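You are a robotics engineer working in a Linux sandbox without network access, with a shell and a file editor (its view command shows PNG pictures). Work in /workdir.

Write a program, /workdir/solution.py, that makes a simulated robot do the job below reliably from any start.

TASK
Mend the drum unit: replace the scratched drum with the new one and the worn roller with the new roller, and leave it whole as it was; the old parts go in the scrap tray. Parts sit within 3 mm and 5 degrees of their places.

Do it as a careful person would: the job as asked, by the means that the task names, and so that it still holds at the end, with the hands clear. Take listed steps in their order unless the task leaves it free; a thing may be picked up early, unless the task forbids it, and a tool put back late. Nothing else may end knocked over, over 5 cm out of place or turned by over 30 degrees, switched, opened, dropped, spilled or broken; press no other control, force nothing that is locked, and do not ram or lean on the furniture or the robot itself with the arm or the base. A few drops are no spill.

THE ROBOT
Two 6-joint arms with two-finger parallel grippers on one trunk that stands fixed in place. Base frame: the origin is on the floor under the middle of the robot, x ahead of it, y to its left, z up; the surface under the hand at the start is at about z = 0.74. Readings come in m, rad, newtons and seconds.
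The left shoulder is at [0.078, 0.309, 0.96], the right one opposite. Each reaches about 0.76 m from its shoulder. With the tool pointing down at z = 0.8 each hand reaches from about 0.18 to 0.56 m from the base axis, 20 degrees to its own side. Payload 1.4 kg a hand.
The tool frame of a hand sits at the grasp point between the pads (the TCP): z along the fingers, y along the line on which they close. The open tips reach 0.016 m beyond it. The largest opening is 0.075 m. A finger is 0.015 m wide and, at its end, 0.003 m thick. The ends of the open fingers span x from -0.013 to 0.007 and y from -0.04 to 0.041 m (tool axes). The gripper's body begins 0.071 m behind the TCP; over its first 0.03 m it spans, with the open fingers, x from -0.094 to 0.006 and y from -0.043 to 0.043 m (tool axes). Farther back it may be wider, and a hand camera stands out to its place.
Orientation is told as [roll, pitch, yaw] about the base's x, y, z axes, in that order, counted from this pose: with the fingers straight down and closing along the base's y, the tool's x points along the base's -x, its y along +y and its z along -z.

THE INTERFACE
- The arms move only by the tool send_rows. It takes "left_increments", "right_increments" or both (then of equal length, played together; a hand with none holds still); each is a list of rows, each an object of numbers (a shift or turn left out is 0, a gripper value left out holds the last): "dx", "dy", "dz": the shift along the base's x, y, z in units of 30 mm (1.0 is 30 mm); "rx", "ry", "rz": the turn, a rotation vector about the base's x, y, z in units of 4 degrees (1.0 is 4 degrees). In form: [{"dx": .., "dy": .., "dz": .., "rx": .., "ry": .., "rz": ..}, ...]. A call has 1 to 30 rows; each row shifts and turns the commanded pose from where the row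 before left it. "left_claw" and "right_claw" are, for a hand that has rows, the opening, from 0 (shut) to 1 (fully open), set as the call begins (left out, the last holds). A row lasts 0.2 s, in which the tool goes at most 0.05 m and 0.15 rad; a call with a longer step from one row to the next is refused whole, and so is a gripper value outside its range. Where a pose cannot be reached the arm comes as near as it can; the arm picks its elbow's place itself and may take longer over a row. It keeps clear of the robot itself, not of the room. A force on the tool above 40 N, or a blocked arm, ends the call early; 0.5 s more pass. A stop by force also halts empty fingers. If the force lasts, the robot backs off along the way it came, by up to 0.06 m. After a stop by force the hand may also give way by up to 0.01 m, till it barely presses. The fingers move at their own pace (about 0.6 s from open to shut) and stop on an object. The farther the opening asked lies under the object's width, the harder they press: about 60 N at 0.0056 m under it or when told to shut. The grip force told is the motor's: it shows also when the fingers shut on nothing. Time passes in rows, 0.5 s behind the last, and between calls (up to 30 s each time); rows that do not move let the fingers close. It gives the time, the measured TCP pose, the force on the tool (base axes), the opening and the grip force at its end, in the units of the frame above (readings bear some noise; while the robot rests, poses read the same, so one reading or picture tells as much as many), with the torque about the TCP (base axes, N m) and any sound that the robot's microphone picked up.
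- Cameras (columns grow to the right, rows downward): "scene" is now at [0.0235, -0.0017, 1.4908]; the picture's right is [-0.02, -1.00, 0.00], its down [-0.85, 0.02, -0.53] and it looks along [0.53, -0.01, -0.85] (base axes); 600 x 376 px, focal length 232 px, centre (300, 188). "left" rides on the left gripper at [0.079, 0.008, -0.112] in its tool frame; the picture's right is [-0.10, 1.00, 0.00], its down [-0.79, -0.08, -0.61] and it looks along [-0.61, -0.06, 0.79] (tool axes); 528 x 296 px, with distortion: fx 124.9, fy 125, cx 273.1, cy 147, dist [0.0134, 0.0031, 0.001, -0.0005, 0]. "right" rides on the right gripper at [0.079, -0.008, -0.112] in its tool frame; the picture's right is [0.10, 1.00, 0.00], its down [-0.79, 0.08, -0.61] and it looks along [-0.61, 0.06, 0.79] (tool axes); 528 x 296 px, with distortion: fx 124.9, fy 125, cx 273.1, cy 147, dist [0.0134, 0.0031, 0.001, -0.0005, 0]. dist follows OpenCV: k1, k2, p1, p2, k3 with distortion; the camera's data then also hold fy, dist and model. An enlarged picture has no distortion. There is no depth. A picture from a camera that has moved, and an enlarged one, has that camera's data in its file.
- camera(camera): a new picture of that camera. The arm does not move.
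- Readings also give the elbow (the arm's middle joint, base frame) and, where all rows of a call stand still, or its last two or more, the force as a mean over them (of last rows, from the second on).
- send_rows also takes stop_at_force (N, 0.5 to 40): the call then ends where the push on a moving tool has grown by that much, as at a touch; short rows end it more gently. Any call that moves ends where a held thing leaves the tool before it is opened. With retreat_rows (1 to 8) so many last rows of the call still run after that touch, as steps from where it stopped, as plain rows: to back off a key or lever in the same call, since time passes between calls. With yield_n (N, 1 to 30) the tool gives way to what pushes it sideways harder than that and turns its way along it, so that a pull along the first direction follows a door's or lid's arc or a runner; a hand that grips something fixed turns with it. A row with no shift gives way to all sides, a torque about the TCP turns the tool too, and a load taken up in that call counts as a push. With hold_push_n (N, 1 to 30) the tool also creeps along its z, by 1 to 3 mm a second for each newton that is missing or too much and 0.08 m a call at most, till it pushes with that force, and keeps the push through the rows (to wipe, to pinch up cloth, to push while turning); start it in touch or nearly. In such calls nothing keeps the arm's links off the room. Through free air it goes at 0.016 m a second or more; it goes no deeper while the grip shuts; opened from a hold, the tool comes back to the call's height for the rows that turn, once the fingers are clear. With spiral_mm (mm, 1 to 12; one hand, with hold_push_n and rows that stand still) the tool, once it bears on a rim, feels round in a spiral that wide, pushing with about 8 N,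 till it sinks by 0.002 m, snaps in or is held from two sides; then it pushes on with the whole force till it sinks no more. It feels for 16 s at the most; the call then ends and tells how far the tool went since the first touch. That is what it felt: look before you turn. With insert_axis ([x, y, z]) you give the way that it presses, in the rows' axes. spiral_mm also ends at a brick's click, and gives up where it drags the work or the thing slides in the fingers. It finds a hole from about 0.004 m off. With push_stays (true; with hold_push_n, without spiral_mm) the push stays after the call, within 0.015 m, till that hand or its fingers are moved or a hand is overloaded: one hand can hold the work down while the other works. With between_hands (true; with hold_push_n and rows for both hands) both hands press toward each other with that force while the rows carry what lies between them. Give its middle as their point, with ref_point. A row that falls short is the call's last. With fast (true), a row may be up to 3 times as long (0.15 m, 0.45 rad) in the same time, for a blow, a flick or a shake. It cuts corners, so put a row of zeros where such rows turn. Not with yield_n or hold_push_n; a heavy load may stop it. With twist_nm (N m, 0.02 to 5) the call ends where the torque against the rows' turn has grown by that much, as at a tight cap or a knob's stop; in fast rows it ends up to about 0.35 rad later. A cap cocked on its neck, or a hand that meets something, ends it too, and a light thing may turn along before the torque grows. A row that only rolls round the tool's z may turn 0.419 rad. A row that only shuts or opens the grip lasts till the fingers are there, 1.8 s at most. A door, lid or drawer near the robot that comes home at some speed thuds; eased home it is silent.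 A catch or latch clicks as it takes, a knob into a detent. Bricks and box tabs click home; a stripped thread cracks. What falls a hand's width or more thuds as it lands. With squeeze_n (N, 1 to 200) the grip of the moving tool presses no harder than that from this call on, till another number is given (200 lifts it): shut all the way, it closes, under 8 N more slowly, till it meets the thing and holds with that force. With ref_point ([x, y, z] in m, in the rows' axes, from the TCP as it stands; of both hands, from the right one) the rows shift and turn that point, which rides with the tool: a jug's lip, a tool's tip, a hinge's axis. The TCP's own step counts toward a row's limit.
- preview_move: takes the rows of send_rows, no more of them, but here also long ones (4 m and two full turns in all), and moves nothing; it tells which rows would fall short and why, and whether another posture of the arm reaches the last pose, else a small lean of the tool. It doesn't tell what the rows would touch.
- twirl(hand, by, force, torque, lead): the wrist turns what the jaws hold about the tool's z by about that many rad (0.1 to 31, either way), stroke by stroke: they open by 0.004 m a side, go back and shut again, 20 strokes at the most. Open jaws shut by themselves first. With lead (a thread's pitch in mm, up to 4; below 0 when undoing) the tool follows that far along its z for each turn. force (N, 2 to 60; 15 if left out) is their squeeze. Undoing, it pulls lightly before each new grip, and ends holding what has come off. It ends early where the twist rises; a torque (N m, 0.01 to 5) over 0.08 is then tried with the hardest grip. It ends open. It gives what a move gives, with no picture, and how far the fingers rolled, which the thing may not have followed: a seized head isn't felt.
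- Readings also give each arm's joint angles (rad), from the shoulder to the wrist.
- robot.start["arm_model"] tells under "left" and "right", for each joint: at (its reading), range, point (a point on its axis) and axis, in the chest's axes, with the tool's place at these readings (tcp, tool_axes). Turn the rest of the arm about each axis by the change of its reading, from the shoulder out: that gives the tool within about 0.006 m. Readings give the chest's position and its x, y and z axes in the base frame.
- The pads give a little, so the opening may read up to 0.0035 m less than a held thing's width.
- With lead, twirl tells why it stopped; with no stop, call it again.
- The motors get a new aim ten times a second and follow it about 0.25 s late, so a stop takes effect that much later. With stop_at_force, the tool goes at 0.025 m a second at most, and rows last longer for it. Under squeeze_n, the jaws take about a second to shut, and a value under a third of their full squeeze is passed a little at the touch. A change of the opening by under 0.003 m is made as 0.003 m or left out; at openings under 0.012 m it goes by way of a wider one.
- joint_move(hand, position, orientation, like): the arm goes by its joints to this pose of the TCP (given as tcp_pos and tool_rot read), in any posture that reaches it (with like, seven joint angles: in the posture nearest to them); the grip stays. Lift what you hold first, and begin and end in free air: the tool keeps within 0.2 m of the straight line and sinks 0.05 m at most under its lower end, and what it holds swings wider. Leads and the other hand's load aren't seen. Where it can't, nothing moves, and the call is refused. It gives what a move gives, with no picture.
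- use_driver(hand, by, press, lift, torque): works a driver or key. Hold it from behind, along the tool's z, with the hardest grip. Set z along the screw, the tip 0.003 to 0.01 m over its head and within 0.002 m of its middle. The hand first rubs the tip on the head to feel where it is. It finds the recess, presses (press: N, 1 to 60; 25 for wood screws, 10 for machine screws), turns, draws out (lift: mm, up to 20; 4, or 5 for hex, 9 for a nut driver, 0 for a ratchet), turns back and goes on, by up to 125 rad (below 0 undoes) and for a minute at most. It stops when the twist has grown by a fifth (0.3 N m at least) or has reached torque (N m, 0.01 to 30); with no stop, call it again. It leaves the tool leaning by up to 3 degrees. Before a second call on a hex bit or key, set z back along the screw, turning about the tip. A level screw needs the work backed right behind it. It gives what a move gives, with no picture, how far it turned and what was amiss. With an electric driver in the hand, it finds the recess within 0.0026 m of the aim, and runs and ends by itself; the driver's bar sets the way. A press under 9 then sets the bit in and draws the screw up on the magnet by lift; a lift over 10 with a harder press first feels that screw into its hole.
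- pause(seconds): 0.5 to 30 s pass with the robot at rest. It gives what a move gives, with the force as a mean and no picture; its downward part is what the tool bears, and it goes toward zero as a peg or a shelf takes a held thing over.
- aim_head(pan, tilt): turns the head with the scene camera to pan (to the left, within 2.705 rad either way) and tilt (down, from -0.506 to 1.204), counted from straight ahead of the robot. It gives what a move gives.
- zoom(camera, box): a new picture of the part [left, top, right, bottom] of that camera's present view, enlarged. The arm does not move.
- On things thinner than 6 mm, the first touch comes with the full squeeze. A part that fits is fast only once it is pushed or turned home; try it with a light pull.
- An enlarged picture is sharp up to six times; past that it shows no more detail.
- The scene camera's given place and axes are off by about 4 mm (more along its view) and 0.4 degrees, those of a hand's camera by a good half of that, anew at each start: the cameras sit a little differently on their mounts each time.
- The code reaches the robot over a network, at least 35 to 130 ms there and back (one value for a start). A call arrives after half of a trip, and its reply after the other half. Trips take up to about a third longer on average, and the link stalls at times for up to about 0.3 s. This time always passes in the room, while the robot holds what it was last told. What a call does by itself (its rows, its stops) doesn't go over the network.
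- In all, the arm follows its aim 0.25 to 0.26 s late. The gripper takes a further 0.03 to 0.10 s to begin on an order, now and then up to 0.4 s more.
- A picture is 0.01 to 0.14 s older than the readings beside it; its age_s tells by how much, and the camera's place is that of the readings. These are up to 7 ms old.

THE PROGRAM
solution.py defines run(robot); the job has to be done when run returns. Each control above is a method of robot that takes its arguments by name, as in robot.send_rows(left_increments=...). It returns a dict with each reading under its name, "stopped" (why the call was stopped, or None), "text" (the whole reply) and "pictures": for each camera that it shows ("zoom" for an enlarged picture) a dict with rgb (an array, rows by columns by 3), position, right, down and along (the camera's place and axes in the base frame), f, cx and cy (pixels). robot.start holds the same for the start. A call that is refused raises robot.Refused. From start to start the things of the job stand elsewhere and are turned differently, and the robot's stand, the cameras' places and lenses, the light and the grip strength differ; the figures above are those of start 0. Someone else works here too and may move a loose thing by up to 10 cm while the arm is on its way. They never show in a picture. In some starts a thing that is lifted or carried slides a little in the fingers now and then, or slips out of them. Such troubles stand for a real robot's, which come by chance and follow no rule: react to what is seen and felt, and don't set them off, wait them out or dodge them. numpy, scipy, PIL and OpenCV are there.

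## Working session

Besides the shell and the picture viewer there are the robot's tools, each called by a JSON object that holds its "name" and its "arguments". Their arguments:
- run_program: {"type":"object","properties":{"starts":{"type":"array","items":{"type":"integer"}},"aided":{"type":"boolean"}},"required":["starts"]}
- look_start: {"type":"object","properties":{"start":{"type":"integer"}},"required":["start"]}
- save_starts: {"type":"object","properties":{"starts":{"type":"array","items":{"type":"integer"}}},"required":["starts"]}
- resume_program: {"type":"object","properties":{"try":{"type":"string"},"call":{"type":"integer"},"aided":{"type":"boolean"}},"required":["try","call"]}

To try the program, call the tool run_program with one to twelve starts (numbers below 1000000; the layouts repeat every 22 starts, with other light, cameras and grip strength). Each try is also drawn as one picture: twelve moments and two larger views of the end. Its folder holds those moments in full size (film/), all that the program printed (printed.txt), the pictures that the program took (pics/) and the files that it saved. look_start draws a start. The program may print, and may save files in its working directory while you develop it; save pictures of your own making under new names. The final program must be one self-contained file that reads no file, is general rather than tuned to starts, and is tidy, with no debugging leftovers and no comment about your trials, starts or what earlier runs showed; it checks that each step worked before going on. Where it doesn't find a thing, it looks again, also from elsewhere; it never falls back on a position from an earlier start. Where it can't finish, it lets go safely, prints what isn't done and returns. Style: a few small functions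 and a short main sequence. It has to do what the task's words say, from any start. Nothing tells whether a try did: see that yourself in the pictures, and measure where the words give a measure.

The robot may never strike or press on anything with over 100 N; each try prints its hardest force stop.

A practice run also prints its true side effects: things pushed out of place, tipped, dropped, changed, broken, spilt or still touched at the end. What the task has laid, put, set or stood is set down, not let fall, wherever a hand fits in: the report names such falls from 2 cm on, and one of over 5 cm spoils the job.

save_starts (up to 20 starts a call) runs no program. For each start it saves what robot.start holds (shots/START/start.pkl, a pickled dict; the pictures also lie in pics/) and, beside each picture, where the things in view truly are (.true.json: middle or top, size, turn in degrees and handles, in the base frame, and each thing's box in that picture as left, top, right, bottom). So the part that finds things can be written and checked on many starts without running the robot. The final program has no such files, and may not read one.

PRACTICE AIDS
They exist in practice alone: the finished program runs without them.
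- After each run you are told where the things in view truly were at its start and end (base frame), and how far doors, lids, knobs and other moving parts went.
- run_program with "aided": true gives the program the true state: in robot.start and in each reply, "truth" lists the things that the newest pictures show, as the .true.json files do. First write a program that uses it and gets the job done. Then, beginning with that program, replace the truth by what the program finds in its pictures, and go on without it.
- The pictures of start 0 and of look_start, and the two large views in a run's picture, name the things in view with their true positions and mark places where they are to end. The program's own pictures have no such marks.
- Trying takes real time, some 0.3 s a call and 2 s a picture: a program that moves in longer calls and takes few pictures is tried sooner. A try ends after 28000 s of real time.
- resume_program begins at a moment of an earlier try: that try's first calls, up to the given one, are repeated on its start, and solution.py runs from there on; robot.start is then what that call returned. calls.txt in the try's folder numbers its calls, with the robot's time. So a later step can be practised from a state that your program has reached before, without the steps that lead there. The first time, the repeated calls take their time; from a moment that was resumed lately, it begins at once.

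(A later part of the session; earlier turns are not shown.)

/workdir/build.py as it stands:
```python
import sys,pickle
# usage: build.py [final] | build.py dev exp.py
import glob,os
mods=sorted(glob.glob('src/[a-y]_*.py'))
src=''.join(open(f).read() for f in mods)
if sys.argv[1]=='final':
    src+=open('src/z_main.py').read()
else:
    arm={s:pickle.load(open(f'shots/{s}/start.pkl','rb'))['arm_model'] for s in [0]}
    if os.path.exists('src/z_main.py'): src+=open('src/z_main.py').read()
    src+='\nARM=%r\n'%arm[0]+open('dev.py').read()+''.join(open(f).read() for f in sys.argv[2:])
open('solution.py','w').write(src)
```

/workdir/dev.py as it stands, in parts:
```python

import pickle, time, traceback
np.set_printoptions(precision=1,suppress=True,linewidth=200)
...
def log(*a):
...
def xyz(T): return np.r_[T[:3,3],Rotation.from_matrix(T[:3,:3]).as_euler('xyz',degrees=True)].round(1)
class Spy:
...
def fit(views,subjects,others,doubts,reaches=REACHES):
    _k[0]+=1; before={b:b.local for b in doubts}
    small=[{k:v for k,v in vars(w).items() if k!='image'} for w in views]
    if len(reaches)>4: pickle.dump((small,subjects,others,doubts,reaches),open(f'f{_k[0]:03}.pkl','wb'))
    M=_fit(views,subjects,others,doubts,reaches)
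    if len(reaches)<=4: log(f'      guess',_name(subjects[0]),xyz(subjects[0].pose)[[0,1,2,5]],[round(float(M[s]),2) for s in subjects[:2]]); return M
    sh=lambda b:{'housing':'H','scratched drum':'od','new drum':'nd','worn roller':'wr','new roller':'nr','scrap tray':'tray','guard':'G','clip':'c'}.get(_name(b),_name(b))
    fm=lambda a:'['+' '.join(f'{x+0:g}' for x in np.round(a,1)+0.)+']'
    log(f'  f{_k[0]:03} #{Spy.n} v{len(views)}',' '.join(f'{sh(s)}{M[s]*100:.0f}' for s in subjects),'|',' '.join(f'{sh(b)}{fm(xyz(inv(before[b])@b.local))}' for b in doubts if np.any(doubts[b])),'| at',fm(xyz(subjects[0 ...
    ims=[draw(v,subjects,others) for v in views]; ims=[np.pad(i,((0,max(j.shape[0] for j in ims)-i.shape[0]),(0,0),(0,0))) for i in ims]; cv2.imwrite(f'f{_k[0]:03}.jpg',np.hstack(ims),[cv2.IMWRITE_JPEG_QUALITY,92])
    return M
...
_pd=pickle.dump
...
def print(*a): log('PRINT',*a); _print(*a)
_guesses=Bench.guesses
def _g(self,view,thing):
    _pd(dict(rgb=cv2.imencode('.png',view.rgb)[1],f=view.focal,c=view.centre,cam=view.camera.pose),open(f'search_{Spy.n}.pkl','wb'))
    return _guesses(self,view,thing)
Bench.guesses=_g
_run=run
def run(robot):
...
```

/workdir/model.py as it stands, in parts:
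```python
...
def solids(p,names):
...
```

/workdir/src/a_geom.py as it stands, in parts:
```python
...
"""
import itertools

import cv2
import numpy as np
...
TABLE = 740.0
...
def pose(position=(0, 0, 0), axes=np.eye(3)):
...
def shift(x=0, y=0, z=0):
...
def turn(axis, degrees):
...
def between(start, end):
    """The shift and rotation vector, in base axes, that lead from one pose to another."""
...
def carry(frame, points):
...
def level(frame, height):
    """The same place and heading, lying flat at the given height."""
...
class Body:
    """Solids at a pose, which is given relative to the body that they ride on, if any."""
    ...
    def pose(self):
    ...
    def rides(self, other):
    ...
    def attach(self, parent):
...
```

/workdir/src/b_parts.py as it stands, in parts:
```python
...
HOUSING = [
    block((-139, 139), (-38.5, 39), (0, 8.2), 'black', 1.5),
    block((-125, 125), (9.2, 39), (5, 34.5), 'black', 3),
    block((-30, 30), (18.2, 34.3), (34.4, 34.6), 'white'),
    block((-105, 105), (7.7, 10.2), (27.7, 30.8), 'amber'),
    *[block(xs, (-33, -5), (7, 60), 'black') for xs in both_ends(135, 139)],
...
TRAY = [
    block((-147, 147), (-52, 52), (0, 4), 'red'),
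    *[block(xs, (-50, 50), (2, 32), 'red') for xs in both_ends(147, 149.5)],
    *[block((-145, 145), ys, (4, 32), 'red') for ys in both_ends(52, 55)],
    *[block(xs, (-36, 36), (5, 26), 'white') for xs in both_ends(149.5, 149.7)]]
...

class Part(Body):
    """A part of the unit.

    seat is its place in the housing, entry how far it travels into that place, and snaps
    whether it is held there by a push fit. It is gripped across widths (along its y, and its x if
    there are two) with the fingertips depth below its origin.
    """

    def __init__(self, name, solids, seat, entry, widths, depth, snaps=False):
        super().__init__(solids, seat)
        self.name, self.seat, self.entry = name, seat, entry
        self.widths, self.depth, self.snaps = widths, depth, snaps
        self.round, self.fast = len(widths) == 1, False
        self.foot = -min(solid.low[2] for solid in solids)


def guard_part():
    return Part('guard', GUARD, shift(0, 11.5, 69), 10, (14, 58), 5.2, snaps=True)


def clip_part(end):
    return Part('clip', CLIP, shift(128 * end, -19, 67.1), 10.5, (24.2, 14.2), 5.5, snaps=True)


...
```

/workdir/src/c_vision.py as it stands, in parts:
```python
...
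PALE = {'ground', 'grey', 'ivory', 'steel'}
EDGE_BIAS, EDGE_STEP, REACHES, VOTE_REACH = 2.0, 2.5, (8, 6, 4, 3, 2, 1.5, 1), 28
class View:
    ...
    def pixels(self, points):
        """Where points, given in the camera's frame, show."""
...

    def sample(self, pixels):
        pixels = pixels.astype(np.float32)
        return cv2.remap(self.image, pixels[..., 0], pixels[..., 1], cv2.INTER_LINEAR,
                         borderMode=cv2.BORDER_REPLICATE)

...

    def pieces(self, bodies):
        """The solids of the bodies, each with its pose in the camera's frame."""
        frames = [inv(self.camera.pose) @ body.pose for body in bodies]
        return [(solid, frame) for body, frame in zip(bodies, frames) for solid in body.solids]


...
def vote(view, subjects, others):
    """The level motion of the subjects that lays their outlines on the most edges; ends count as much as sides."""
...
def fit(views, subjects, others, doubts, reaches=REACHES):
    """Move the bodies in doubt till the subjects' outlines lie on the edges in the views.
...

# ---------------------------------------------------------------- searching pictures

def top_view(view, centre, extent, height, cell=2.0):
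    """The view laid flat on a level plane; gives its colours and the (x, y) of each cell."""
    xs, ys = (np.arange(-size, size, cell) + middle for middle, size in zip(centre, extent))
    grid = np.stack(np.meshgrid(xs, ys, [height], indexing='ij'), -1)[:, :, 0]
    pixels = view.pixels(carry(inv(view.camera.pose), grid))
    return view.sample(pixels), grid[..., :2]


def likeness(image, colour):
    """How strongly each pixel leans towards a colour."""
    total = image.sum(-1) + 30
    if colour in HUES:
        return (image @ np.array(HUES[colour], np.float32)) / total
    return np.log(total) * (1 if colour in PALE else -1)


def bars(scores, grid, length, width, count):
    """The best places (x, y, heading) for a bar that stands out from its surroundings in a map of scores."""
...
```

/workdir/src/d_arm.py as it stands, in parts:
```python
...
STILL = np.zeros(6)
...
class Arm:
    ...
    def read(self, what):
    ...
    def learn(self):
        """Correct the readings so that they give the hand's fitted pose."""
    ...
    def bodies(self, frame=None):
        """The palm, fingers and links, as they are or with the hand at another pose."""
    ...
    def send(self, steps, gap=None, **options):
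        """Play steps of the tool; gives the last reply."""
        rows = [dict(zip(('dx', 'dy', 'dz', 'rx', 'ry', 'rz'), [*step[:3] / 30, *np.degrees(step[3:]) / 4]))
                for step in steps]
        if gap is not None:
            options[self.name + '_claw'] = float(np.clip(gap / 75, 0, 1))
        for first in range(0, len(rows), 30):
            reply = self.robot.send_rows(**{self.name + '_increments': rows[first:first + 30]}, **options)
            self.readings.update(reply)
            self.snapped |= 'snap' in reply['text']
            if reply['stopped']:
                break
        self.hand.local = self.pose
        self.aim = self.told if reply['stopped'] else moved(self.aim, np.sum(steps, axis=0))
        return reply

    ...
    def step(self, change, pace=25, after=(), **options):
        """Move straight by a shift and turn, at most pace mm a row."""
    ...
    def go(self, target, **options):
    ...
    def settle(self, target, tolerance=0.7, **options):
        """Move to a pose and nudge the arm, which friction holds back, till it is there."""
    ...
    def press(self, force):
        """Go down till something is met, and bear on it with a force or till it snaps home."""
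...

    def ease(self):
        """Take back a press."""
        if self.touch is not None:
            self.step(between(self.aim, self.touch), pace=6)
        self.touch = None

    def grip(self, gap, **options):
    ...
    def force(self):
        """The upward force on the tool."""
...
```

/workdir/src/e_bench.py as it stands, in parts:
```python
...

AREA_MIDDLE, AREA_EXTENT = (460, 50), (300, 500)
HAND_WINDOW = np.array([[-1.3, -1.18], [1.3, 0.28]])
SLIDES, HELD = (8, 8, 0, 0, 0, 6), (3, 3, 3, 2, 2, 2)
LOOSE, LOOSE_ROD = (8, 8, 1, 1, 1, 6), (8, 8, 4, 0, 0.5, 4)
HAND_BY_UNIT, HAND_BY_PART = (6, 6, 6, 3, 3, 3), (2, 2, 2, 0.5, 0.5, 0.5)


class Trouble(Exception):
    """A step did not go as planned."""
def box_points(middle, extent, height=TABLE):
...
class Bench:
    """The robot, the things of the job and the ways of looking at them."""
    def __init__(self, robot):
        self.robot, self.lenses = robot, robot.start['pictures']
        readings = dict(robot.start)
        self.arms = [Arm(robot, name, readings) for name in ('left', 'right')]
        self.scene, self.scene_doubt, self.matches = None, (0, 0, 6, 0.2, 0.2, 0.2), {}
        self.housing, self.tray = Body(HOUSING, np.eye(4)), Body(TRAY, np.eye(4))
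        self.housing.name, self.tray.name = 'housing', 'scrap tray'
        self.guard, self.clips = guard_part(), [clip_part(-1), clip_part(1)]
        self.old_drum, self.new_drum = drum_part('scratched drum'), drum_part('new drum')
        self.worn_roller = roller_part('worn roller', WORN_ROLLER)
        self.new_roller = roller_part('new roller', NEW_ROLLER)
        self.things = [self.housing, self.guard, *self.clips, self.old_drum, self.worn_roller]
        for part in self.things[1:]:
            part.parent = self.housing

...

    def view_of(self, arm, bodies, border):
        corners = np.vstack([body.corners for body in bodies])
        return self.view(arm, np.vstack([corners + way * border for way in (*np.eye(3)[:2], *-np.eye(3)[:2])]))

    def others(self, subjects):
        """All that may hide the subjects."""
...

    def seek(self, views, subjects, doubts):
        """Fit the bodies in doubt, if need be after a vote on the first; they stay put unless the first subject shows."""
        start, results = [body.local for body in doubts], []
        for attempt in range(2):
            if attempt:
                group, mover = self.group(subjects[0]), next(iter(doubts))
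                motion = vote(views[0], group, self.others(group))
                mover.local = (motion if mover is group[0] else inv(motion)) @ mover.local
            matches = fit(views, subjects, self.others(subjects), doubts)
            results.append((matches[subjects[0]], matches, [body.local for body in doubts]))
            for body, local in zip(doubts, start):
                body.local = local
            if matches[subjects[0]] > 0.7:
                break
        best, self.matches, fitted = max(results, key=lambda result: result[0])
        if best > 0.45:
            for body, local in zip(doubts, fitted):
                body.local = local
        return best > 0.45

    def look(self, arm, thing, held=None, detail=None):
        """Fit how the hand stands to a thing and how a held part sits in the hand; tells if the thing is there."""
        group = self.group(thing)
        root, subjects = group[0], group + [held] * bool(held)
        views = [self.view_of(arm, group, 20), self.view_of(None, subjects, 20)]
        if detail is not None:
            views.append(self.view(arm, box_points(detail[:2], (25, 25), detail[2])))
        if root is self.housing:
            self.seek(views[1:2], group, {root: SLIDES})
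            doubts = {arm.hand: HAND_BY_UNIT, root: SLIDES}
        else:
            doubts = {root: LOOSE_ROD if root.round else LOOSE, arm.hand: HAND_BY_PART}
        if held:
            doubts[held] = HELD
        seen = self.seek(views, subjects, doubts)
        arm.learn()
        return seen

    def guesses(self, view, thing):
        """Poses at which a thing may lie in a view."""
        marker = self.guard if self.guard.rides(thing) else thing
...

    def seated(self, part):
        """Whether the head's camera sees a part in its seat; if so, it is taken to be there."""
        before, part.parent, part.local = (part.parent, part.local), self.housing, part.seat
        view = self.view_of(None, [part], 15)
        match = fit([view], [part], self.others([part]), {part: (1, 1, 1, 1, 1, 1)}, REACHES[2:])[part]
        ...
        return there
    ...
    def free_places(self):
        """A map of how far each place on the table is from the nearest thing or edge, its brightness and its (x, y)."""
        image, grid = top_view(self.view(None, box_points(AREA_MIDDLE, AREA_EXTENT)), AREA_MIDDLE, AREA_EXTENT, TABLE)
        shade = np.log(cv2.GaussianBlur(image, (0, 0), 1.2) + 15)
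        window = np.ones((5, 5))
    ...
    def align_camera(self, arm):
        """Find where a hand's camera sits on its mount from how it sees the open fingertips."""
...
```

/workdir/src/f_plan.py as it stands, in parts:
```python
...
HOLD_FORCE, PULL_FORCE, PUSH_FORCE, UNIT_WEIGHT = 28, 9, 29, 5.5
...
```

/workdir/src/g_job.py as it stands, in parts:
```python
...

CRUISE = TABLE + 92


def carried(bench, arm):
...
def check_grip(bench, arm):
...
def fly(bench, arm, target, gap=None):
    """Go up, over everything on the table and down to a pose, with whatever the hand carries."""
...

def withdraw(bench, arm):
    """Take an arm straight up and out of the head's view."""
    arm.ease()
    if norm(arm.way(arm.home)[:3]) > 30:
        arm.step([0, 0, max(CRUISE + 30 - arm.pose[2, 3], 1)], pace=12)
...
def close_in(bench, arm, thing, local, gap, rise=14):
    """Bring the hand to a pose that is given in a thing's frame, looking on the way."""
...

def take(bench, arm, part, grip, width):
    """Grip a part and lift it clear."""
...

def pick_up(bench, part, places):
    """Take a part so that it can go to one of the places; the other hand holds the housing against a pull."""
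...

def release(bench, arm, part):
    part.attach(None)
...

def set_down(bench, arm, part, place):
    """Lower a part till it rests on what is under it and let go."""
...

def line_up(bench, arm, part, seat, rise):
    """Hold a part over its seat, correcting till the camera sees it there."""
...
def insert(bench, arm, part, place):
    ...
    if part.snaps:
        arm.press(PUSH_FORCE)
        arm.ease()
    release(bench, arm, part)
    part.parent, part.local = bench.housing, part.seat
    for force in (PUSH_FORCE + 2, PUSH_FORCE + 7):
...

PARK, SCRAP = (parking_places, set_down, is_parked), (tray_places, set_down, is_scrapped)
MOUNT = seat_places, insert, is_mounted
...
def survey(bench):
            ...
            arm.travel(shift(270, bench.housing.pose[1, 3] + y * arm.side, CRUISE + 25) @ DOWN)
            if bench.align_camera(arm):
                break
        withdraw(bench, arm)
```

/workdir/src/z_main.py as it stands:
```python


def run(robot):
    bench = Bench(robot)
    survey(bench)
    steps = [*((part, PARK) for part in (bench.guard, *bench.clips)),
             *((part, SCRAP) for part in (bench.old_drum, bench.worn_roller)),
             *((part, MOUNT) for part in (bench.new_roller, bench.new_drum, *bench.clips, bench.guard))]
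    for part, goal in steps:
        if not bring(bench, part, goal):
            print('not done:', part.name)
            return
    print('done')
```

```bash
cd /workdir && python3 - <<'EOF'
def edit(p, pairs):
    s=open(p).read()
    for a,b in pairs:
        if isinstance(a,tuple):
            i=s.index(a[0]); j=s.index(a[1],i); s=s[:i]+b+s[j:]
        else:
            assert s.count(a)==1,(p,a,s.count(a)); s=s.replace(a,b)
    open(p,'w').write(s)
import inspect; open('ed.py','w').write('''def edit(p, pairs):
    s=open(p).read()
    for a,b in pairs:
        if isinstance(a,tuple):
            i=s.index(a[0]); j=s.index(a[1],i) if a[1] else len(s); s=s[:i]+b+s[j:]
        else:
            assert s.count(a)==1,(p,a,s.count(a)); s=s.replace(a,b)
    open(p,'w').write(s)
''')
edit('src/b_parts.py',[("10, (14, 58), 5.2,","10, (14.2, 60), 4.5,"),("(24.2, 14.2), 5.5,","(24.2, 14.2), 3.5,")])
edit('src/c_vision.py',[
("    def pieces(self, bodies):",'''    def cover(self, bodies):
        """A mask of the pixels on or next to the bodies."""
        mask = np.zeros(self.size[::-1], np.uint8)
        for solid, frame in self.pieces(bodies):
            corners = np.clip(self.pixels(carry(frame, solid.corners)), -5000, 5000)
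            cv2.fillConvexPoly(mask, cv2.convexHull(corners.round().astype(np.int32)), 1)
        return cv2.dilate(mask, np.ones((7, 7))) > 0

    def pieces(self, bodies):'''),
("    def sample(self, pixels):\n        pixels = pixels.astype(np.float32)\n        return cv2.remap(self.image, pixels[..., 0]","    def sample(self, pixels, image=None):\n        pixels = pixels.astype(np.float32)\n        return cv2.remap(self.image if image is None else image, pixels[..., 0]"),
(("def top_view(","def likeness("),'''def top_view(view, image, height):
    """An image in a view's pixels laid flat on a level plane over the work area, and the (x, y) of each cell."""
    xs, ys = (np.arange(-size, size, 2.0) + middle for middle, size in zip(AREA_MIDDLE, AREA_EXTENT))
    grid = np.stack(np.meshgrid(xs, ys, [height], indexing='ij'), -1)[:, :, 0]
    return view.sample(view.pixels(carry(inv(view.camera.pose), grid)), image), grid[..., :2]


'''),
("# ---------------------------------------------------------------- searching pictures\n","# ---------------------------------------------------------------- searching pictures\n\nAREA_MIDDLE, AREA_EXTENT = (460, 50), (300, 500)\n\n"),
("    return np.log(total) * (1 if colour in PALE else -1)","    return -np.log(total)"),
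])
edit('src/d_arm.py',[
("            self.snapped |= 'snap' in reply['text']\n","""            sounds = re.findall(r'\\b(snap|pop)\\b', reply['text'])
            self.snapped = sounds[-1] == 'snap' if sounds else self.snapped
"""),
])
edit('src/a_geom.py',[("import itertools\n","import itertools\nimport re\n")])
edit('src/e_bench.py',[
("AREA_MIDDLE, AREA_EXTENT = (460, 50), (300, 500)\n",""),
("self.scene, self.scene_doubt, self.matches = None, (0, 0, 6, 0.2, 0.2, 0.2), {}","self.scene, self.scene_doubt, self.first = None, (0, 0, 6, 0.2, 0.2, 0.2), None"),
("    def view_of(self, arm",'''    def overview(self):
        return self.view(None, box_points(AREA_MIDDLE, AREA_EXTENT))

    def view_of(self, arm'''),
(("    def seek(","    def seated("),'''    def seek(self, views, subjects, doubts):
        """Fit the bodies in doubt, if need be after a vote on the first; they stay put unless the first subject shows."""
        start, results = [body.local for body in doubts], []
        group, mover = self.group(subjects[0]), next(iter(doubts))
        for voting, reaches in ((False, REACHES), (True, REACHES[2:]), (True, REACHES)):
            if voting:
                motion = vote(views[0], group, self.others(group))
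                mover.local = (motion if mover is group[0] else inv(motion)) @ mover.local
            match = fit(views, subjects, self.others(subjects), doubts, reaches)[subjects[0]]
            results.append((match, [body.local for body in doubts]))
            for body, local in zip(doubts, start):
                body.local = local
            if match > SURE:
                break
        match, fitted = max(results, key=lambda result: result[0])
        for body, local in zip(doubts, fitted if match > SEEN else start):
            body.local = local
        return match > SEEN

    def look(self, arm, thing, held=None, detail=None):
        """Fit how the hand stands to a thing and how a held part sits in the hand; tells if the thing is there."""
        group = self.group(thing)
        root, subjects = group[0], group + [held] * bool(held)
        views = [self.view_of(arm, group, 20)]
        if root in (self.housing, self.tray):
            views.append(self.view_of(None, subjects, 20))
            self.seek(views[1:], group, {root: SLIDES})
            doubts = {arm.hand: HAND_BY_UNIT, root: SLIDES}
        else:
            doubts = {root: LOOSE_ROD if root.round else LOOSE, arm.hand: HAND_BY_PART}
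        if detail is not None and (root is self.housing or root.round):
            views.append(self.view(arm, box_points(detail[:2], (25, 25), detail[2])))
        if held:
            doubts[held] = HELD
        seen = self.seek(views, subjects, doubts)
        arm.learn()
        return seen

    def novelty(self, view):
        """How much each pixel of the overview has changed since the start, the known things left aside."""
        first, covered = self.first
        change = abs(np.log((view.image + 15) / (first.image + 15))).max(-1)
        return change * ~(covered | view.cover(self.others([])))

    def guesses(self, thing):
        """Places at which a thing may lie, each as a list of poses; pale things are told by what has changed."""
        marker, view = self.guard if self.guard.rides(thing) else thing, self.overview()
        corners = carry(inv(thing.pose) @ marker.pose, np.vstack([solid.corners for solid in marker.solids[:2]]))
        (length, width, _), middle = np.ptp(corners, axis=0), (corners.min(0) + corners.max(0)) / 2
        height, colour = TABLE + thing.foot, marker.solids[0].colour
        scores = self.novelty(view) if colour in PALE else likeness(view.image, colour)
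        turns = range(0, 180, 20) if thing in self.clips else (0, 180) if thing in (self.housing, self.guard) else (0,)
        return [[shift(x, y, height) @ turn('z', angle + extra) @ shift(*-middle[:2]) for extra in turns]
                for x, y, angle in bars(*top_view(view, scores, height + middle[2]), length, width, 4)]

    def search(self, thing):
        """Look for a thing all over the table."""
        group, results = self.group(thing), [(SEEN + 0.1, None)]
        for guesses in self.guesses(thing):
            thing.local = guesses[0]
            view = self.view_of(None, group, 35)
            for thing.local in guesses:
                thing.local = vote(view, group, self.others(group)) @ thing.local
                doubts = {thing: LOOSE_ROD if thing.round else SLIDES}
                results.append((fit([view], group, self.others(group), doubts, REACHES[2:])[thing], thing.local))
            if max(match for match, _ in results) > SURE:
                break
        _, best = max(results, key=lambda result: result[0])
        if best is not None:
            thing.local = best
        return best is not None and self.watch(thing)

    def watch(self, thing):
        """Fit a thing, about where it was, in a close picture from the head; tells if it is there."""
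        group = self.group(thing)
        doubts = {group[0]: LOOSE_ROD if group[0].round else SLIDES, self.scene: self.scene_doubt}
        seen = self.seek([self.view_of(None, group, 25)], group, doubts)
        if seen:
            self.scene_doubt = np.zeros(6)
        return seen

'''),
("        image, grid = top_view(self.view(None, box_points(AREA_MIDDLE, AREA_EXTENT)), AREA_MIDDLE, AREA_EXTENT, TABLE)\n","        view = self.overview()\n        image, grid = top_view(view, view.image, TABLE)\n"),
("HAND_BY_UNIT, HAND_BY_PART = (6, 6, 6, 3, 3, 3), (2, 2, 2, 0.5, 0.5, 0.5)\n","HAND_BY_UNIT, HAND_BY_PART = (6, 6, 6, 3, 3, 3), (2, 2, 3, 0.5, 0.5, 0.5)\nSEEN, SURE = 0.45, 0.72\n"),
("""        self.housing, self.tray = Body(HOUSING, np.eye(4)), Body(TRAY, np.eye(4))
        self.housing.name, self.tray.name = 'housing', 'scrap tray'
""","""        self.housing, self.tray = Thing('housing', HOUSING), Thing('scrap tray', TRAY)
"""),
])
edit('src/b_parts.py',[
(("class Part(Body):","def guard_part"),'''class Thing(Body):
    """A thing of the job; foot is how high its origin stands over the table."""

    def __init__(self, name, solids):
        super().__init__(solids, np.eye(4))
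        self.name, self.round, self.foot = name, False, -min(solid.low[2] for solid in solids)


class Part(Thing):
    """A part of the unit.

    seat is its place in the housing, entry how far it travels into that place, and snaps
    whether it is held there by a push fit. It is gripped across widths (along its y, and its x if
    there are two) with the fingertips depth below its origin.
    """

    def __init__(self, name, solids, seat, entry, widths, depth, snaps=False):
        super().__init__(name, solids)
        self.local, self.seat, self.entry = seat, seat, entry
        self.widths, self.depth, self.snaps = widths, depth, snaps
        self.round, self.fast = len(widths) == 1, False


''')])
edit('src/e_bench.py',[("height, colour = TABLE + thing.foot,","height, colour = TABLE + thing.foot + 6 * thing.round,")])
edit('src/g_job.py',[
(("def take(","def pick_up("),'''def grasp(arm, part, width):
    """Close the fingers on a part, higher up if they meet what it sits on. A gentle grip lets a push fit slide out."""
    for _ in range(3):
        arm.grip(0, squeeze_n=GENTLE if part.snaps else FIRM)
        excess = arm.gap + 1 - width
        if abs(excess) < 2.5:
            return
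        arm.grip(width + 12)
        if excess < 0:
            break
        arm.step([0, 0, 3], after=[STILL])
    raise Trouble(f'the grip missed the {part.name}')


def take(bench, arm, part, grip, width):
    """Grip a part and lift it clear."""
    close_in(bench, arm, part, grip, width + 12)
    grasp(arm, part, width)
    parent, local = part.parent, part.local
    lift = part.entry + 14 if parent else 20
    part.attach(arm.hand)
    part.fast = False
    arm.step([0, 0, lift], pace=3, after=[STILL] * 2)
    check_grip(bench, arm)
    if arm.force() < -7:
        arm.step([0, 0, -lift], pace=3)
        release(arm, part)
        part.parent, part.local = parent, local
        raise Trouble(f'the {part.name} is stuck')
    if part.snaps:
        arm.grip(0, squeeze_n=FIRM)


'''),
("def release(bench, arm, part):","def release(arm, part):"),
(("def set_down(","def line_up("),'''def set_down(bench, arm, part, place, ground=None):
    """Lower a part till it rests on the table, or on another ground, and let go."""
    fly(bench, arm, shift(z=45) @ place @ inv(part.local))
    if ground:
        local = inv(ground.pose) @ place
        if not bench.look(arm, ground, held=part):
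            raise Trouble(f'the {ground.name} is not where it was')
        place = ground.pose @ local
        arm.settle(shift(z=45) @ place @ inv(part.local), 3)
    arm.settle(shift(z=9) @ place @ inv(part.local), 2, pace=10)
    for _ in range(3):
        arm.step([0, 0, place[2, 3] - 8 - part.pose[2, 3]], pace=3, stop_at_force=5)
        if part.pose[2, 3] < place[2, 3] + 3.5:
            break
    check_grip(bench, arm)
    release(arm, part)
    part.local = level(part.pose, place[2, 3])


def lay_in_tray(bench, arm, part, place):
    set_down(bench, arm, part, place, bench.tray)


'''),
("""        arm.press(PUSH_FORCE)
        arm.ease()
    release(bench, arm, part)
""","""        arm.press(PUSH_FORCE)
        arm.ease(0.65)
    release(arm, part)
"""),
("(tray_places, set_down, is_scrapped)","(tray_places, lay_in_tray, is_scrapped)"),
("CRUISE = TABLE + 92\n","CRUISE = TABLE + 92\nGENTLE, FIRM = 22, 200\n"),
("""        withdraw(bench, arm)


""" if False else """            if bench.align_camera(arm):
                break
        withdraw(bench, arm)
""","""            if bench.align_camera(arm):
                break
        withdraw(bench, arm)
    view = bench.overview()
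    bench.first = view, view.cover(bench.things)
"""),
])
edit('src/d_arm.py',[
('''    def ease(self):
        """Take back a press."""
        if self.touch is not None:
            self.step(between(self.aim, self.touch), pace=6)''','''    def ease(self, share=1):
        """Take back a press, or a share of it."""
        if self.touch is not None:
            self.step(share * between(self.aim, self.touch), pace=6)''')])
edit('dev.py',[("""_guesses=Bench.guesses
def _g(self,view,thing):
    _pd(dict(rgb=cv2.imencode('.png',view.rgb)[1],f=view.focal,c=view.centre,cam=view.camera.pose),open(f'search_{Spy.n}.pkl','wb'))
    return _guesses(self,view,thing)
Bench.guesses=_g
""","""_overview=Bench.overview
def _o(self):
    view=_overview(self); cv2.imwrite(f'over_{Spy.n}.jpg',view.rgb[...,::-1]); return view
Bench.overview=_o
_guesses=Bench.guesses
def _g(self,thing):
    g=_guesses(self,thing); log('  search',thing.name,f'#{Spy.n}',[xyz(x[0])[[0,1,5]].round().tolist() for x in g]); return g
Bench.guesses=_g
""")])
EOF
python3 build.py dev && python3 -c "import solution" && rm -f log.txt; grep -n "rides(self.housing)\|def group" -A2 src/e_bench.py | head
```

```text
37:    def group(self, thing):
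38-        """A thing with all that is fixed to it."""
39:        root = self.housing if thing.rides(self.housing) else thing
40-        return [root, *(other for other in self.things if other is not root and other.rides(root))]
41-
```

```bash
cd /workdir && python3 - <<'EOF'
from ed import edit
edit('src/e_bench.py',[("[(SEEN + 0.1, None)]","[(SEEN + 0.1, thing.local)]"),
("""        _, best = max(results, key=lambda result: result[0])
        if best is not None:
            thing.local = best
        return best is not None and self.watch(thing)
""","""        _, thing.local = max(results, key=lambda result: result[0])
        return self.watch(thing)
""")])
edit('dev.py',[("    _k[0]+=1; before={b:b.local for b in doubts}\n","    _k[0]+=1; before={b:b.local for b in doubts}; guess=sys._getframe(1).f_code.co_name=='search'\n"),
("    if len(reaches)>4: pickle","    if not guess: pickle"),("    if len(reaches)<=4: log","    if guess: log"),("import pickle, time, traceback","import pickle, time, traceback, sys")])
EOF
python3 build.py dev
```

```text
(no output)
```

{"name": "run_program", "arguments": {"starts": [0,2,3,5,6,7,8,9], "aided": true}}

```text
start 0: the program ran to its end; ended at 712 s after 581 calls; force stops 0; side effects: none; picture: runs/026_start0/film.png
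truly, at the start (base frame, m): drum housing middle [0.441, -0.073, 0.77], turned -88.0 degrees; new roller middle [0.486, 0.13, 0.758], turned 15.0 degrees; new drum middle [0.474, 0.173, 0.764], turned 15.0 degrees; drum guard middle [0.436, -0.073, 0.796], turned -88.0 degrees; bearing clip middle [0.418, 0.055, 0.802], turned -88.0 degrees; bearing clip middle [0.425, -0.201, 0.802], turned -88.0 degrees; scratched drum middle [0.422, -0.073, 0.784], turned -88.0 degrees; scrap top [0.555, -0.313, 0.744], turned -90.0 degrees; memory card middle [0.435, 0.312, 0.761], turned -90.0 degrees; memory card middle [0.47, 0.312, 0.761], turned -90.0 degrees; push pin middle [0.512, 0.369, 0.766], turned 90.0 degrees; push pin middle [0.512, 0.331, 0.766], turned 90.0 degrees; push pin middle [0.512, 0.293, 0.766], turned 90.0 degrees; main board middle [0.52, 0.54, 0.759], turned -90.0 degrees; scrap tray middle [0.555, -0.313, 0.756], turned -90.0 degrees; push pin middle [0.512, 0.255, 0.766], turned 90.0 degrees
truly, at the end (base frame, m): drum housing middle [0.447, -0.08, 0.77], turned -87.0 degrees; new roller middle [0.428, -0.08, 0.766], turned -87.0 degrees; new drum middle [0.428, -0.081, 0.784], turned -87.0 degrees; drum guard middle [0.323, -0.073, 0.761], turned -88.0 degrees; bearing clip middle [0.319, 0.244, 0.752], turned -88.0 degrees; bearing clip middle [0.298, -0.252, 0.752], turned -89.0 degrees; scratched drum middle [0.557, -0.332, 0.756], turned 180.0 degrees; worn roller middle [0.556, -0.283, 0.75], turned -180.0 degrees; scrap top [0.555, -0.313, 0.744], turned -90.0 degrees; memory card middle [0.435, 0.312, 0.761], turned -90.0 degrees; memory card middle [0.47, 0.312, 0.761], turned -90.0 degrees; push pin middle [0.512, 0.369, 0.766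], turned 90.0 degrees; push pin middle [0.512, 0.331, 0.766], turned 90.0 degrees; push pin middle [0.512, 0.293, 0.766], turned 90.0 degrees; memory carton middle [0.275, 0.14, 0.748], turned -98.0 degrees; push pin middle [0.512, 0.255, 0.766], turned 90.0 degrees
new drum: the new drum caught on the housing
new drum: the new drum caught on the housing
new drum: the new drum caught on the housing
new drum: the new drum caught on the housing
new drum: the new drum caught on the housing
new drum: the new drum caught on the housing
new drum: the new drum caught on the housing
not done: new drum

start 2: the program ran to its end; ended at 675 s after 529 calls; force stops 0; side effects: wj clip1 is still touched; picture: runs/026_start2/film.png
truly, at the start (base frame, m): drum housing middle [0.412, 0.02, 0.77], turned -72.0 degrees; new roller middle [0.548, 0.215, 0.758], turned 8.0 degrees; new drum middle [0.471, 0.287, 0.752], turned -177.0 degrees; drum guard middle [0.408, 0.018, 0.796], turned -72.0 degrees; bearing clip middle [0.355, 0.136, 0.802], turned -72.0 degrees; bearing clip middle [0.433, -0.108, 0.802], turned -72.0 degrees; scratched drum middle [0.394, 0.014, 0.784], turned -72.0 degrees; scrap top [0.555, -0.213, 0.744], turned -90.0 degrees; memory carton middle [0.275, 0.24, 0.748], turned -98.0 degrees; roller rest middle [0.544, 0.24, 0.752], turned 8.0 degrees; push pin middle [0.512, 0.355, 0.766], turned 90.0 degrees; memory card middle [0.435, 0.412, 0.761], turned -90.0 degrees; push pin middle [0.512, 0.393, 0.766], turned 90.0 degrees; memory card middle [0.47, 0.412, 0.761], turned -90.0 degrees; scrap tray middle [0.555, -0.213, 0.756], turned -90.0 degrees; push pin middle [0.512, 0.431, 0.766], turned 90.0 degrees
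truly, at the end (base frame, m): drum housing middle [0.413, 0.017, 0.77], turned -72.0 degrees; new roller middle [0.394, 0.012, 0.766], turned -72.0 degrees; new drum middle [0.395, 0.011, 0.784], turned 108.0 degrees; drum guard middle [0.595, 0.076, 0.761], turned -103.0 degrees; bearing clip middle [0.253, 0.419, 0.956], turned 8.0 degrees; bearing clip middle [0.316, -0.153, 0.752], turned -73.0 degrees; scratched drum middle [0.558, -0.234, 0.756], turned 180.0 degrees; worn roller middle [0.555, -0.184, 0.75], turned 180.0 degrees; scrap top [0.555, -0.213, 0.744], turned -90.0 degrees; memory card middle [0.435, 0.412, 0.761], turned -90.0 degrees; memory carton middle [0.275, 0.24, 0.748], turned -98.0 degrees; memory card middle [0.47, 0.412, 0.761], turned -90.0 degrees; push pin middle [0.512, 0.431, 0.766], turned 90.0 degrees; push pin middle [0.512, 0.393, 0.766], turned 90.0 degrees; push pin middle [0.512, 0.469, 0.766], turned 90.0 degrees; push pin middle [0.512, 0.355, 0.766], turned 90.0 degrees
clip: the clip caught on the housing
clip: the clip caught on the housing
clip: the clip caught on the housing
clip: the clip caught on the housing
clip: the clip caught on the housing
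clip: the clip caught on the housing
clip: the clip caught on the housing
clip: the clip caught on the housing
not done: clip

start 3: the program ran to its end; ended at 664 s after 559 calls; force stops 0; side effects: none; picture: runs/026_start3/film.png
truly, at the start (base frame, m): drum housing middle [0.435, -0.067, 0.77], turned -98.0 degrees; new roller middle [0.523, 0.141, 0.758], turned 1.0 degrees; new drum middle [0.523, 0.186, 0.764], turned 1.0 degrees; drum guard middle [0.431, -0.066, 0.796], turned -98.0 degrees; bearing clip middle [0.435, 0.062, 0.802], turned -98.0 degrees; bearing clip middle [0.399, -0.191, 0.802], turned -98.0 degrees; scratched drum middle [0.417, -0.064, 0.784], turned -98.0 degrees; scrap top [0.555, -0.313, 0.744], turned -90.0 degrees; memory carton middle [0.275, 0.14, 0.748], turned -98.0 degrees; memory card middle [0.435, 0.312, 0.761], turned -90.0 degrees; roller rest middle [0.523, 0.166, 0.752], turned 1.0 degrees; push pin middle [0.512, 0.255, 0.766], turned 90.0 degrees; memory card middle [0.47, 0.312, 0.761], turned -90.0 degrees; push pin middle [0.512, 0.293, 0.766], turned 90.0 degrees; scrap tray middle [0.555, -0.313, 0.756], turned -90.0 degrees; push pin middle [0.512, 0.331, 0.766], turned 90.0 degrees
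truly, at the end (base frame, m): drum housing middle [0.436, -0.07, 0.77], turned -98.0 degrees; new roller middle [0.418, -0.068, 0.766], turned -98.0 degrees; new drum middle [0.418, -0.067, 0.784], turned -98.0 degrees; drum guard middle [0.432, -0.069, 0.796], turned -98.0 degrees; bearing clip middle [0.436, 0.06, 0.802], turned -98.0 degrees; bearing clip middle [0.4, -0.194, 0.802], turned -97.0 degrees; scratched drum middle [0.553, -0.336, 0.756], turned 180.0 degrees; worn roller middle [0.557, -0.284, 0.75], turned 180.0 degrees; scrap top [0.555, -0.313, 0.744], turned -90.0 degrees; memory card middle [0.435, 0.312, 0.761], turned -90.0 degrees; memory card middle [0.47, 0.312, 0.761], turned -90.0 degrees; push pin middle [0.512, 0.369, 0.766], turned 90.0 degrees; push pin middle [0.512, 0.331, 0.766], turned 90.0 degrees; push pin middle [0.512, 0.293, 0.766], turned 90.0 degrees; memory carton middle [0.275, 0.14, 0.748], turned -98.0 degrees; push pin middle [0.512, 0.255, 0.766], turned 90.0 degrees
new roller: the new roller caught on the housing
new roller: the new roller caught on the housing
done

start 5: the program ran to its end; ended at 633 s after 484 calls; force stops 0; side effects: none; picture: runs/026_start5/film.png
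truly, at the start (base frame, m): drum housing middle [0.5, -0.085, 0.77], turned -67.0 degrees; new roller middle [0.542, 0.125, 0.758], turned -1.0 degrees; new drum middle [0.543, 0.17, 0.764], turned -1.0 degrees; drum guard middle [0.495, -0.087, 0.796], turned -67.0 degrees; bearing clip middle [0.433, 0.026, 0.802], turned -67.0 degrees; bearing clip middle [0.531, -0.21, 0.802], turned -67.0 degrees; scratched drum middle [0.482, -0.092, 0.784], turned -67.0 degrees; scrap top [0.555, -0.313, 0.744], turned -90.0 degrees; memory carton middle [0.275, 0.14, 0.748], turned -98.0 degrees; memory card middle [0.435, 0.312, 0.761], turned -90.0 degrees; push pin middle [0.512, 0.255, 0.766], turned 90.0 degrees; roller rest middle [0.542, 0.15, 0.752], turned -1.0 degrees; scrap tray middle [0.555, -0.313, 0.756], turned -90.0 degrees; memory card middle [0.47, 0.312, 0.761], turned -90.0 degrees; push pin middle [0.512, 0.293, 0.766], turned 90.0 degrees; push pin middle [0.512, 0.331, 0.766], turned 90.0 degrees
truly, at the end (base frame, m): drum housing middle [0.5, -0.086, 0.77], turned -68.0 degrees; new roller middle [0.483, -0.093, 0.766], turned -68.0 degrees; new drum middle [0.483, -0.092, 0.784], turned -68.0 degrees; drum guard middle [0.496, -0.087, 0.796], turned -68.0 degrees; bearing clip middle [0.434, 0.026, 0.802], turned -68.0 degrees; bearing clip middle [0.531, -0.211, 0.802], turned -68.0 degrees; scratched drum middle [0.553, -0.335, 0.756], turned 179.0 degrees; worn roller middle [0.552, -0.285, 0.75], turned 180.0 degrees; scrap top [0.555, -0.313, 0.744], turned -90.0 degrees; memory card middle [0.435, 0.312, 0.761], turned -90.0 degrees; memory card middle [0.47, 0.312, 0.761], turned -90.0 degrees; push pin middle [0.512, 0.369,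 0.766], turned 90.0 degrees; push pin middle [0.512, 0.331, 0.766], turned 90.0 degrees; push pin middle [0.512, 0.293, 0.766], turned 90.0 degrees; memory carton middle [0.275, 0.14, 0.748], turned -98.0 degrees; push pin middle [0.512, 0.255, 0.766], turned 90.0 degrees
done

start 6: the program ran to its end; ended at 597 s after 441 calls; force stops 0; side effects: none; picture: runs/026_start6/film.png
truly, at the start (base frame, m): drum housing middle [0.381, 0.008, 0.77], turned -125.0 degrees; new roller middle [0.528, 0.195, 0.758], turned -3.0 degrees; new drum middle [0.551, 0.281, 0.752], turned -177.0 degrees; drum guard middle [0.377, 0.011, 0.796], turned -125.0 degrees; bearing clip middle [0.438, 0.125, 0.802], turned -125.0 degrees; bearing clip middle [0.293, -0.086, 0.802], turned -125.0 degrees; scratched drum middle [0.365, 0.019, 0.784], turned -125.0 degrees; scrap top [0.555, -0.213, 0.744], turned -90.0 degrees; memory carton middle [0.275, 0.24, 0.748], turned -98.0 degrees; scrap tray middle [0.555, -0.213, 0.756], turned -90.0 degrees; roller rest middle [0.529, 0.22, 0.752], turned -3.0 degrees; push pin middle [0.512, 0.355, 0.766], turned 90.0 degrees; memory card middle [0.435, 0.412, 0.761], turned -90.0 degrees; memory card middle [0.47, 0.412, 0.761], turned -90.0 degrees; push pin middle [0.512, 0.393, 0.766], turned 90.0 degrees; push pin middle [0.512, 0.431, 0.766], turned 90.0 degrees
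truly, at the end (base frame, m): drum housing middle [0.374, 0.012, 0.77], turned -125.0 degrees; new roller middle [0.359, 0.023, 0.766], turned -125.0 degrees; new drum middle [0.359, 0.023, 0.784], turned 55.0 degrees; drum guard middle [0.371, 0.015, 0.796], turned -125.0 degrees; bearing clip middle [0.432, 0.128, 0.802], turned -125.0 degrees; bearing clip middle [0.286, -0.082, 0.802], turned -125.0 degrees; scratched drum middle [0.557, -0.232, 0.756], turned -180.0 degrees; worn roller middle [0.56, -0.182, 0.75], turned -180.0 degrees; scrap top [0.555, -0.213, 0.744], turned -90.0 degrees; memory card middle [0.435, 0.412, 0.761], turned -90.0 degrees; memory carton middle [0.275, 0.24, 0.748], turned -98.0 degrees; memory card middle [0.47, 0.412, 0.761], turned -90.0 degrees; push pin middle [0.512, 0.431, 0.766], turned 90.0 degrees; push pin middle [0.512, 0.393, 0.766], turned 90.0 degrees; push pin middle [0.512, 0.469, 0.766], turned 90.0 degrees; push pin middle [0.512, 0.355, 0.766], turned 90.0 degrees
done

start 7: the program ran to its end; ended at 570 s after 433 calls; force stops 0; side effects: none; picture: runs/026_start7/film.png
truly, at the start (base frame, m): drum housing middle [0.458, -0.035, 0.77], turned -81.0 degrees; new roller middle [0.573, 0.165, 0.758], turned 2.0 degrees; new drum middle [0.572, 0.209, 0.764], turned 2.0 degrees; drum guard middle [0.453, -0.036, 0.796], turned -81.0 degrees; bearing clip middle [0.418, 0.088, 0.802], turned -81.0 degrees; bearing clip middle [0.46, -0.165, 0.802], turned -81.0 degrees; scratched drum middle [0.439, -0.038, 0.784], turned -81.0 degrees; scrap top [0.555, -0.263, 0.744], turned -90.0 degrees; memory carton middle [0.275, 0.19, 0.748], turned -98.0 degrees; scrap tray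 middle [0.555, -0.263, 0.756], turned -90.0 degrees; memory card middle [0.435, 0.362, 0.761], turned -90.0 degrees; push pin middle [0.512, 0.305, 0.766], turned 90.0 degrees; memory card middle [0.47, 0.362, 0.761], turned -90.0 degrees; push pin middle [0.512, 0.343, 0.766], turned 90.0 degrees; roller rest middle [0.572, 0.189, 0.752], turned 2.0 degrees; push pin middle [0.512, 0.381, 0.766], turned 90.0 degrees
truly, at the end (base frame, m): drum housing middle [0.458, -0.036, 0.77], turned -81.0 degrees; new roller middle [0.439, -0.038, 0.766], turned -81.0 degrees; new drum middle [0.439, -0.039, 0.784], turned -81.0 degrees; drum guard middle [0.453, -0.036, 0.796], turned -81.0 degrees; bearing clip middle [0.419, 0.088, 0.802], turned -82.0 degrees; bearing clip middle [0.459, -0.165, 0.802], turned -81.0 degrees; scratched drum middle [0.555, -0.285, 0.756], turned 179.0 degrees; worn roller middle [0.557, -0.234, 0.75], turned 180.0 degrees; scrap top [0.555, -0.263, 0.744], turned -90.0 degrees; memory card middle [0.435, 0.362, 0.761], turned -90.0 degrees; memory card middle [0.47, 0.362, 0.761], turned -90.0 degrees; memory carton middle [0.275, 0.19, 0.748], turned -98.0 degrees; push pin middle [0.512, 0.419, 0.766], turned 90.0 degrees; push pin middle [0.512, 0.381, 0.766], turned 90.0 degrees; push pin middle [0.512, 0.343, 0.766], turned 90.0 degrees; push pin middle [0.512, 0.305, 0.766], turned 90.0 degrees
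done

start 8: the program ran to its end; ended at 11 s after 13 calls; force stops 0; side effects: none; picture: runs/026_start8/film.png
truly, at the start (base frame, m): drum housing middle [0.494, -0.075, 0.77], turned -60.0 degrees; new roller middle [0.601, 0.134, 0.758], turned -6.0 degrees; new drum middle [0.606, 0.178, 0.764], turned -6.0 degrees; drum guard middle [0.49, -0.077, 0.796], turned -60.0 degrees; bearing clip middle [0.413, 0.026, 0.802], turned -60.0 degrees; bearing clip middle [0.543, -0.195, 0.802], turned -60.0 degrees; scratched drum middle [0.478, -0.084, 0.784], turned -60.0 degrees; scrap top [0.655, -0.313, 0.744], turned -90.0 degrees; memory card middle [0.535, 0.312, 0.761], turned -90.0 degrees; memory card middle [0.57, 0.312, 0.761], turned -90.0 degrees; memory carton middle [0.375, 0.14, 0.748], turned -98.0 degrees; push pin middle [0.612, 0.369, 0.766], turned 90.0 degrees; push pin middle [0.612, 0.331, 0.766], turned 90.0 degrees; push pin middle [0.612, 0.293, 0.766], turned 90.0 degrees; main board middle [0.62, 0.54, 0.759], turned -90.0 degrees; push pin middle [0.612, 0.255, 0.766], turned 90.0 degrees
truly, at the end (base frame, m): drum housing middle [0.494, -0.075, 0.77], turned -60.0 degrees; new roller middle [0.601, 0.134, 0.758], turned -6.0 degrees; new drum middle [0.606, 0.178, 0.764], turned -6.0 degrees; drum guard middle [0.49, -0.077, 0.796], turned -60.0 degrees; bearing clip middle [0.413, 0.026, 0.802], turned -60.0 degrees; bearing clip middle [0.543, -0.195, 0.802], turned -60.0 degrees; scratched drum middle [0.478, -0.084, 0.784], turned -60.0 degrees; worn roller middle [0.478, -0.084, 0.766], turned -60.0 degrees; scrap top [0.655, -0.313, 0.744], turned -90.0 degrees; memory card middle [0.535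, 0.312, 0.761], turned -90.0 degrees; memory carton middle [0.375, 0.14, 0.748], turned -98.0 degrees; memory card middle [0.57, 0.312, 0.761], turned -90.0 degrees; push pin middle [0.612, 0.369, 0.766], turned 90.0 degrees; push pin middle [0.612, 0.331, 0.766], turned 90.0 degrees; push pin middle [0.612, 0.293, 0.766], turned 90.0 degrees
survey
    bench.find(thing)
    ~~~~~~~~~~^^^^^^^
  File "solution.py", line 797, in find
    raise Trouble(f'the {root.name} is not to be seen')
<run_path>.Trouble: the scrap tray is not to be seen

start 9: the program ran to its end; ended at 11 s after 10 calls; force stops 0; side effects: none; picture: runs/026_start9/film.png
truly, at the start (base frame, m): drum housing middle [0.403, -0.024, 0.77], turned -78.0 degrees; new roller middle [0.544, 0.189, 0.758], turned 1.0 degrees; new drum middle [0.542, 0.234, 0.764], turned 1.0 degrees; drum guard middle [0.399, -0.025, 0.796], turned -78.0 degrees; bearing clip middle [0.358, 0.097, 0.802], turned -78.0 degrees; bearing clip middle [0.411, -0.153, 0.802], turned -78.0 degrees; scratched drum middle [0.385, -0.028, 0.784], turned -78.0 degrees; scrap top [0.555, -0.263, 0.744], turned -90.0 degrees; memory card middle [0.435, 0.362, 0.761], turned -90.0 degrees; memory card middle [0.47, 0.362, 0.761], turned -90.0 degrees; push pin middle [0.512, 0.419, 0.766], turned 90.0 degrees; push pin middle [0.512, 0.381, 0.766], turned 90.0 degrees; scrap tray middle [0.555, -0.263, 0.756], turned -90.0 degrees; push pin middle [0.512, 0.343, 0.766], turned 90.0 degrees; memory carton middle [0.275, 0.19, 0.748], turned -98.0 degrees; push pin middle [0.512, 0.305, 0.766], turned 90.0 degrees
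truly, at the end (base frame, m): drum housing middle [0.403, -0.024, 0.77], turned -78.0 degrees; new roller middle [0.544, 0.189, 0.758], turned 1.0 degrees; new drum middle [0.542, 0.234, 0.764], turned 1.0 degrees; drum guard middle [0.399, -0.025, 0.796], turned -78.0 degrees; bearing clip middle [0.358, 0.097, 0.802], turned -78.0 degrees; bearing clip middle [0.411, -0.153, 0.802], turned -78.0 degrees; scratched drum middle [0.385, -0.028, 0.784], turned -78.0 degrees; scrap top [0.555, -0.263, 0.744], turned -90.0 degrees; memory card middle [0.435, 0.362, 0.761], turned -90.0 degrees; memory card middle [0.47, 0.362, 0.761], turned -90.0 degrees; memory carton middle [0.275, 0.19, 0.748], turned -98.0 degrees; push pin middle [0.512, 0.419, 0.766], turned 90.0 degrees; push pin middle [0.512, 0.381, 0.766], turned 90.0 degrees; push pin middle [0.512, 0.343, 0.766], turned 90.0 degrees; push pin middle [0.512, 0.305, 0.766], turned 90.0 degrees; cooler holder middle [0.53, 0.362, 0.749], turned -90.0 degrees
ne 1239, in run
    survey(bench)
    ~~~~~~^^^^^^^
  File "solution.py", line 1224, in survey
    raise Trouble('the drum unit is not to be seen')
<run_path>.Trouble: the drum unit is not to be seen
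```

```bash
cd /workdir; cat runs/026_start8/log.txt | grep -v '^    #' | cut -c1-170 | head -24; cat runs/026_start9/log.txt | grep -v '^    #' | cut -c1-170 | head -16; ls runs/026_start8 runs/026_start9
```

```text
  search housing #5 [[489.0, -82.0, 120.0], [447.0, -31.0, 156.0], [524.0, -176.0, 81.0], [602.0, -306.0, 156.0]]
      guess housing [486.7 -77.6 740.  120. ] [0.11, 0.03]
      guess housing [496.7 -74.6 740.  -59.4] [0.72, 0.96]
  f003 #7 v1 H92 G96 c86 c88 od71 wr18 | H[-0.3 1.9 0 0 0 0] cam[0 0 2.5 0.1 -0.1 0] | at [498.1 -73.4 740 -59.4] H-true[4.4 1.7 0 0.6]
  search scrap tray #8 [[499.0, -60.0, 123.0], [664.0, -324.0, 165.0], [559.0, -215.0, 87.0], [663.0, 379.0, 81.0]]
      guess scrap tray [514.1 -36.4 740.  121.4] [0.0]
      guess scrap tray [ 660.8 -315.8  740.   177.9] [0.26]
      guess scrap tray [ 564.8 -216.8  740.    90. ] [0.22]
      guess scrap tray [651.5 379.3 740.   92.1] [0.16]
  f008 #13 v1 tray0 | tray[0 0 0 0 0 0] | at [0 0 0 0]
  f009 #13 v1 tray3 | tray[-0.5 -0.6 0 0 0 -0.6] | at [-8.8 -25.9 0 9.4]
  f010 #13 v1 tray3 | tray[-0.3 -0.2 0 0 0 -0.4] | at [-8.7 -25.5 0 9.6]
Traceback (most recent call last):
  File "solution.py", line 1343, in run
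    try: _run(Spy(robot))
         ~~~~^^^^^^^^^^^^
  File "solution.py", line 1239, in run
    survey(bench)
    ~~~~~~^^^^^^^
  File "solution.py", line 1226, in survey
    bench.find(thing)
    ~~~~~~~~~~^^^^^^^
  File "solution.py", line 797, in find
    raise Trouble(f'the {root.name} is not to be seen')
Traceback (most recent call last):
  File "solution.py", line 1343, in run
    try: _run(Spy(robot))
         ~~~~^^^^^^^^^^^^
runs/026_start8:
calls.txt
f003.jpg
f003.pkl
f008.jpg
f008.pkl
f009.jpg
f009.pkl
f010.jpg
f010.pkl
film
film.png
log.txt
over_5.jpg
over_8.jpg
pics
printed.txt
solution.py

runs/026_start9:
calls.txt
f009.jpg
f009.pkl
f010.jpg
f010.pkl
f011.jpg
f011.pkl
film
film.png
log.txt
over_5.jpg
pics
printed.txt
solution.py
```

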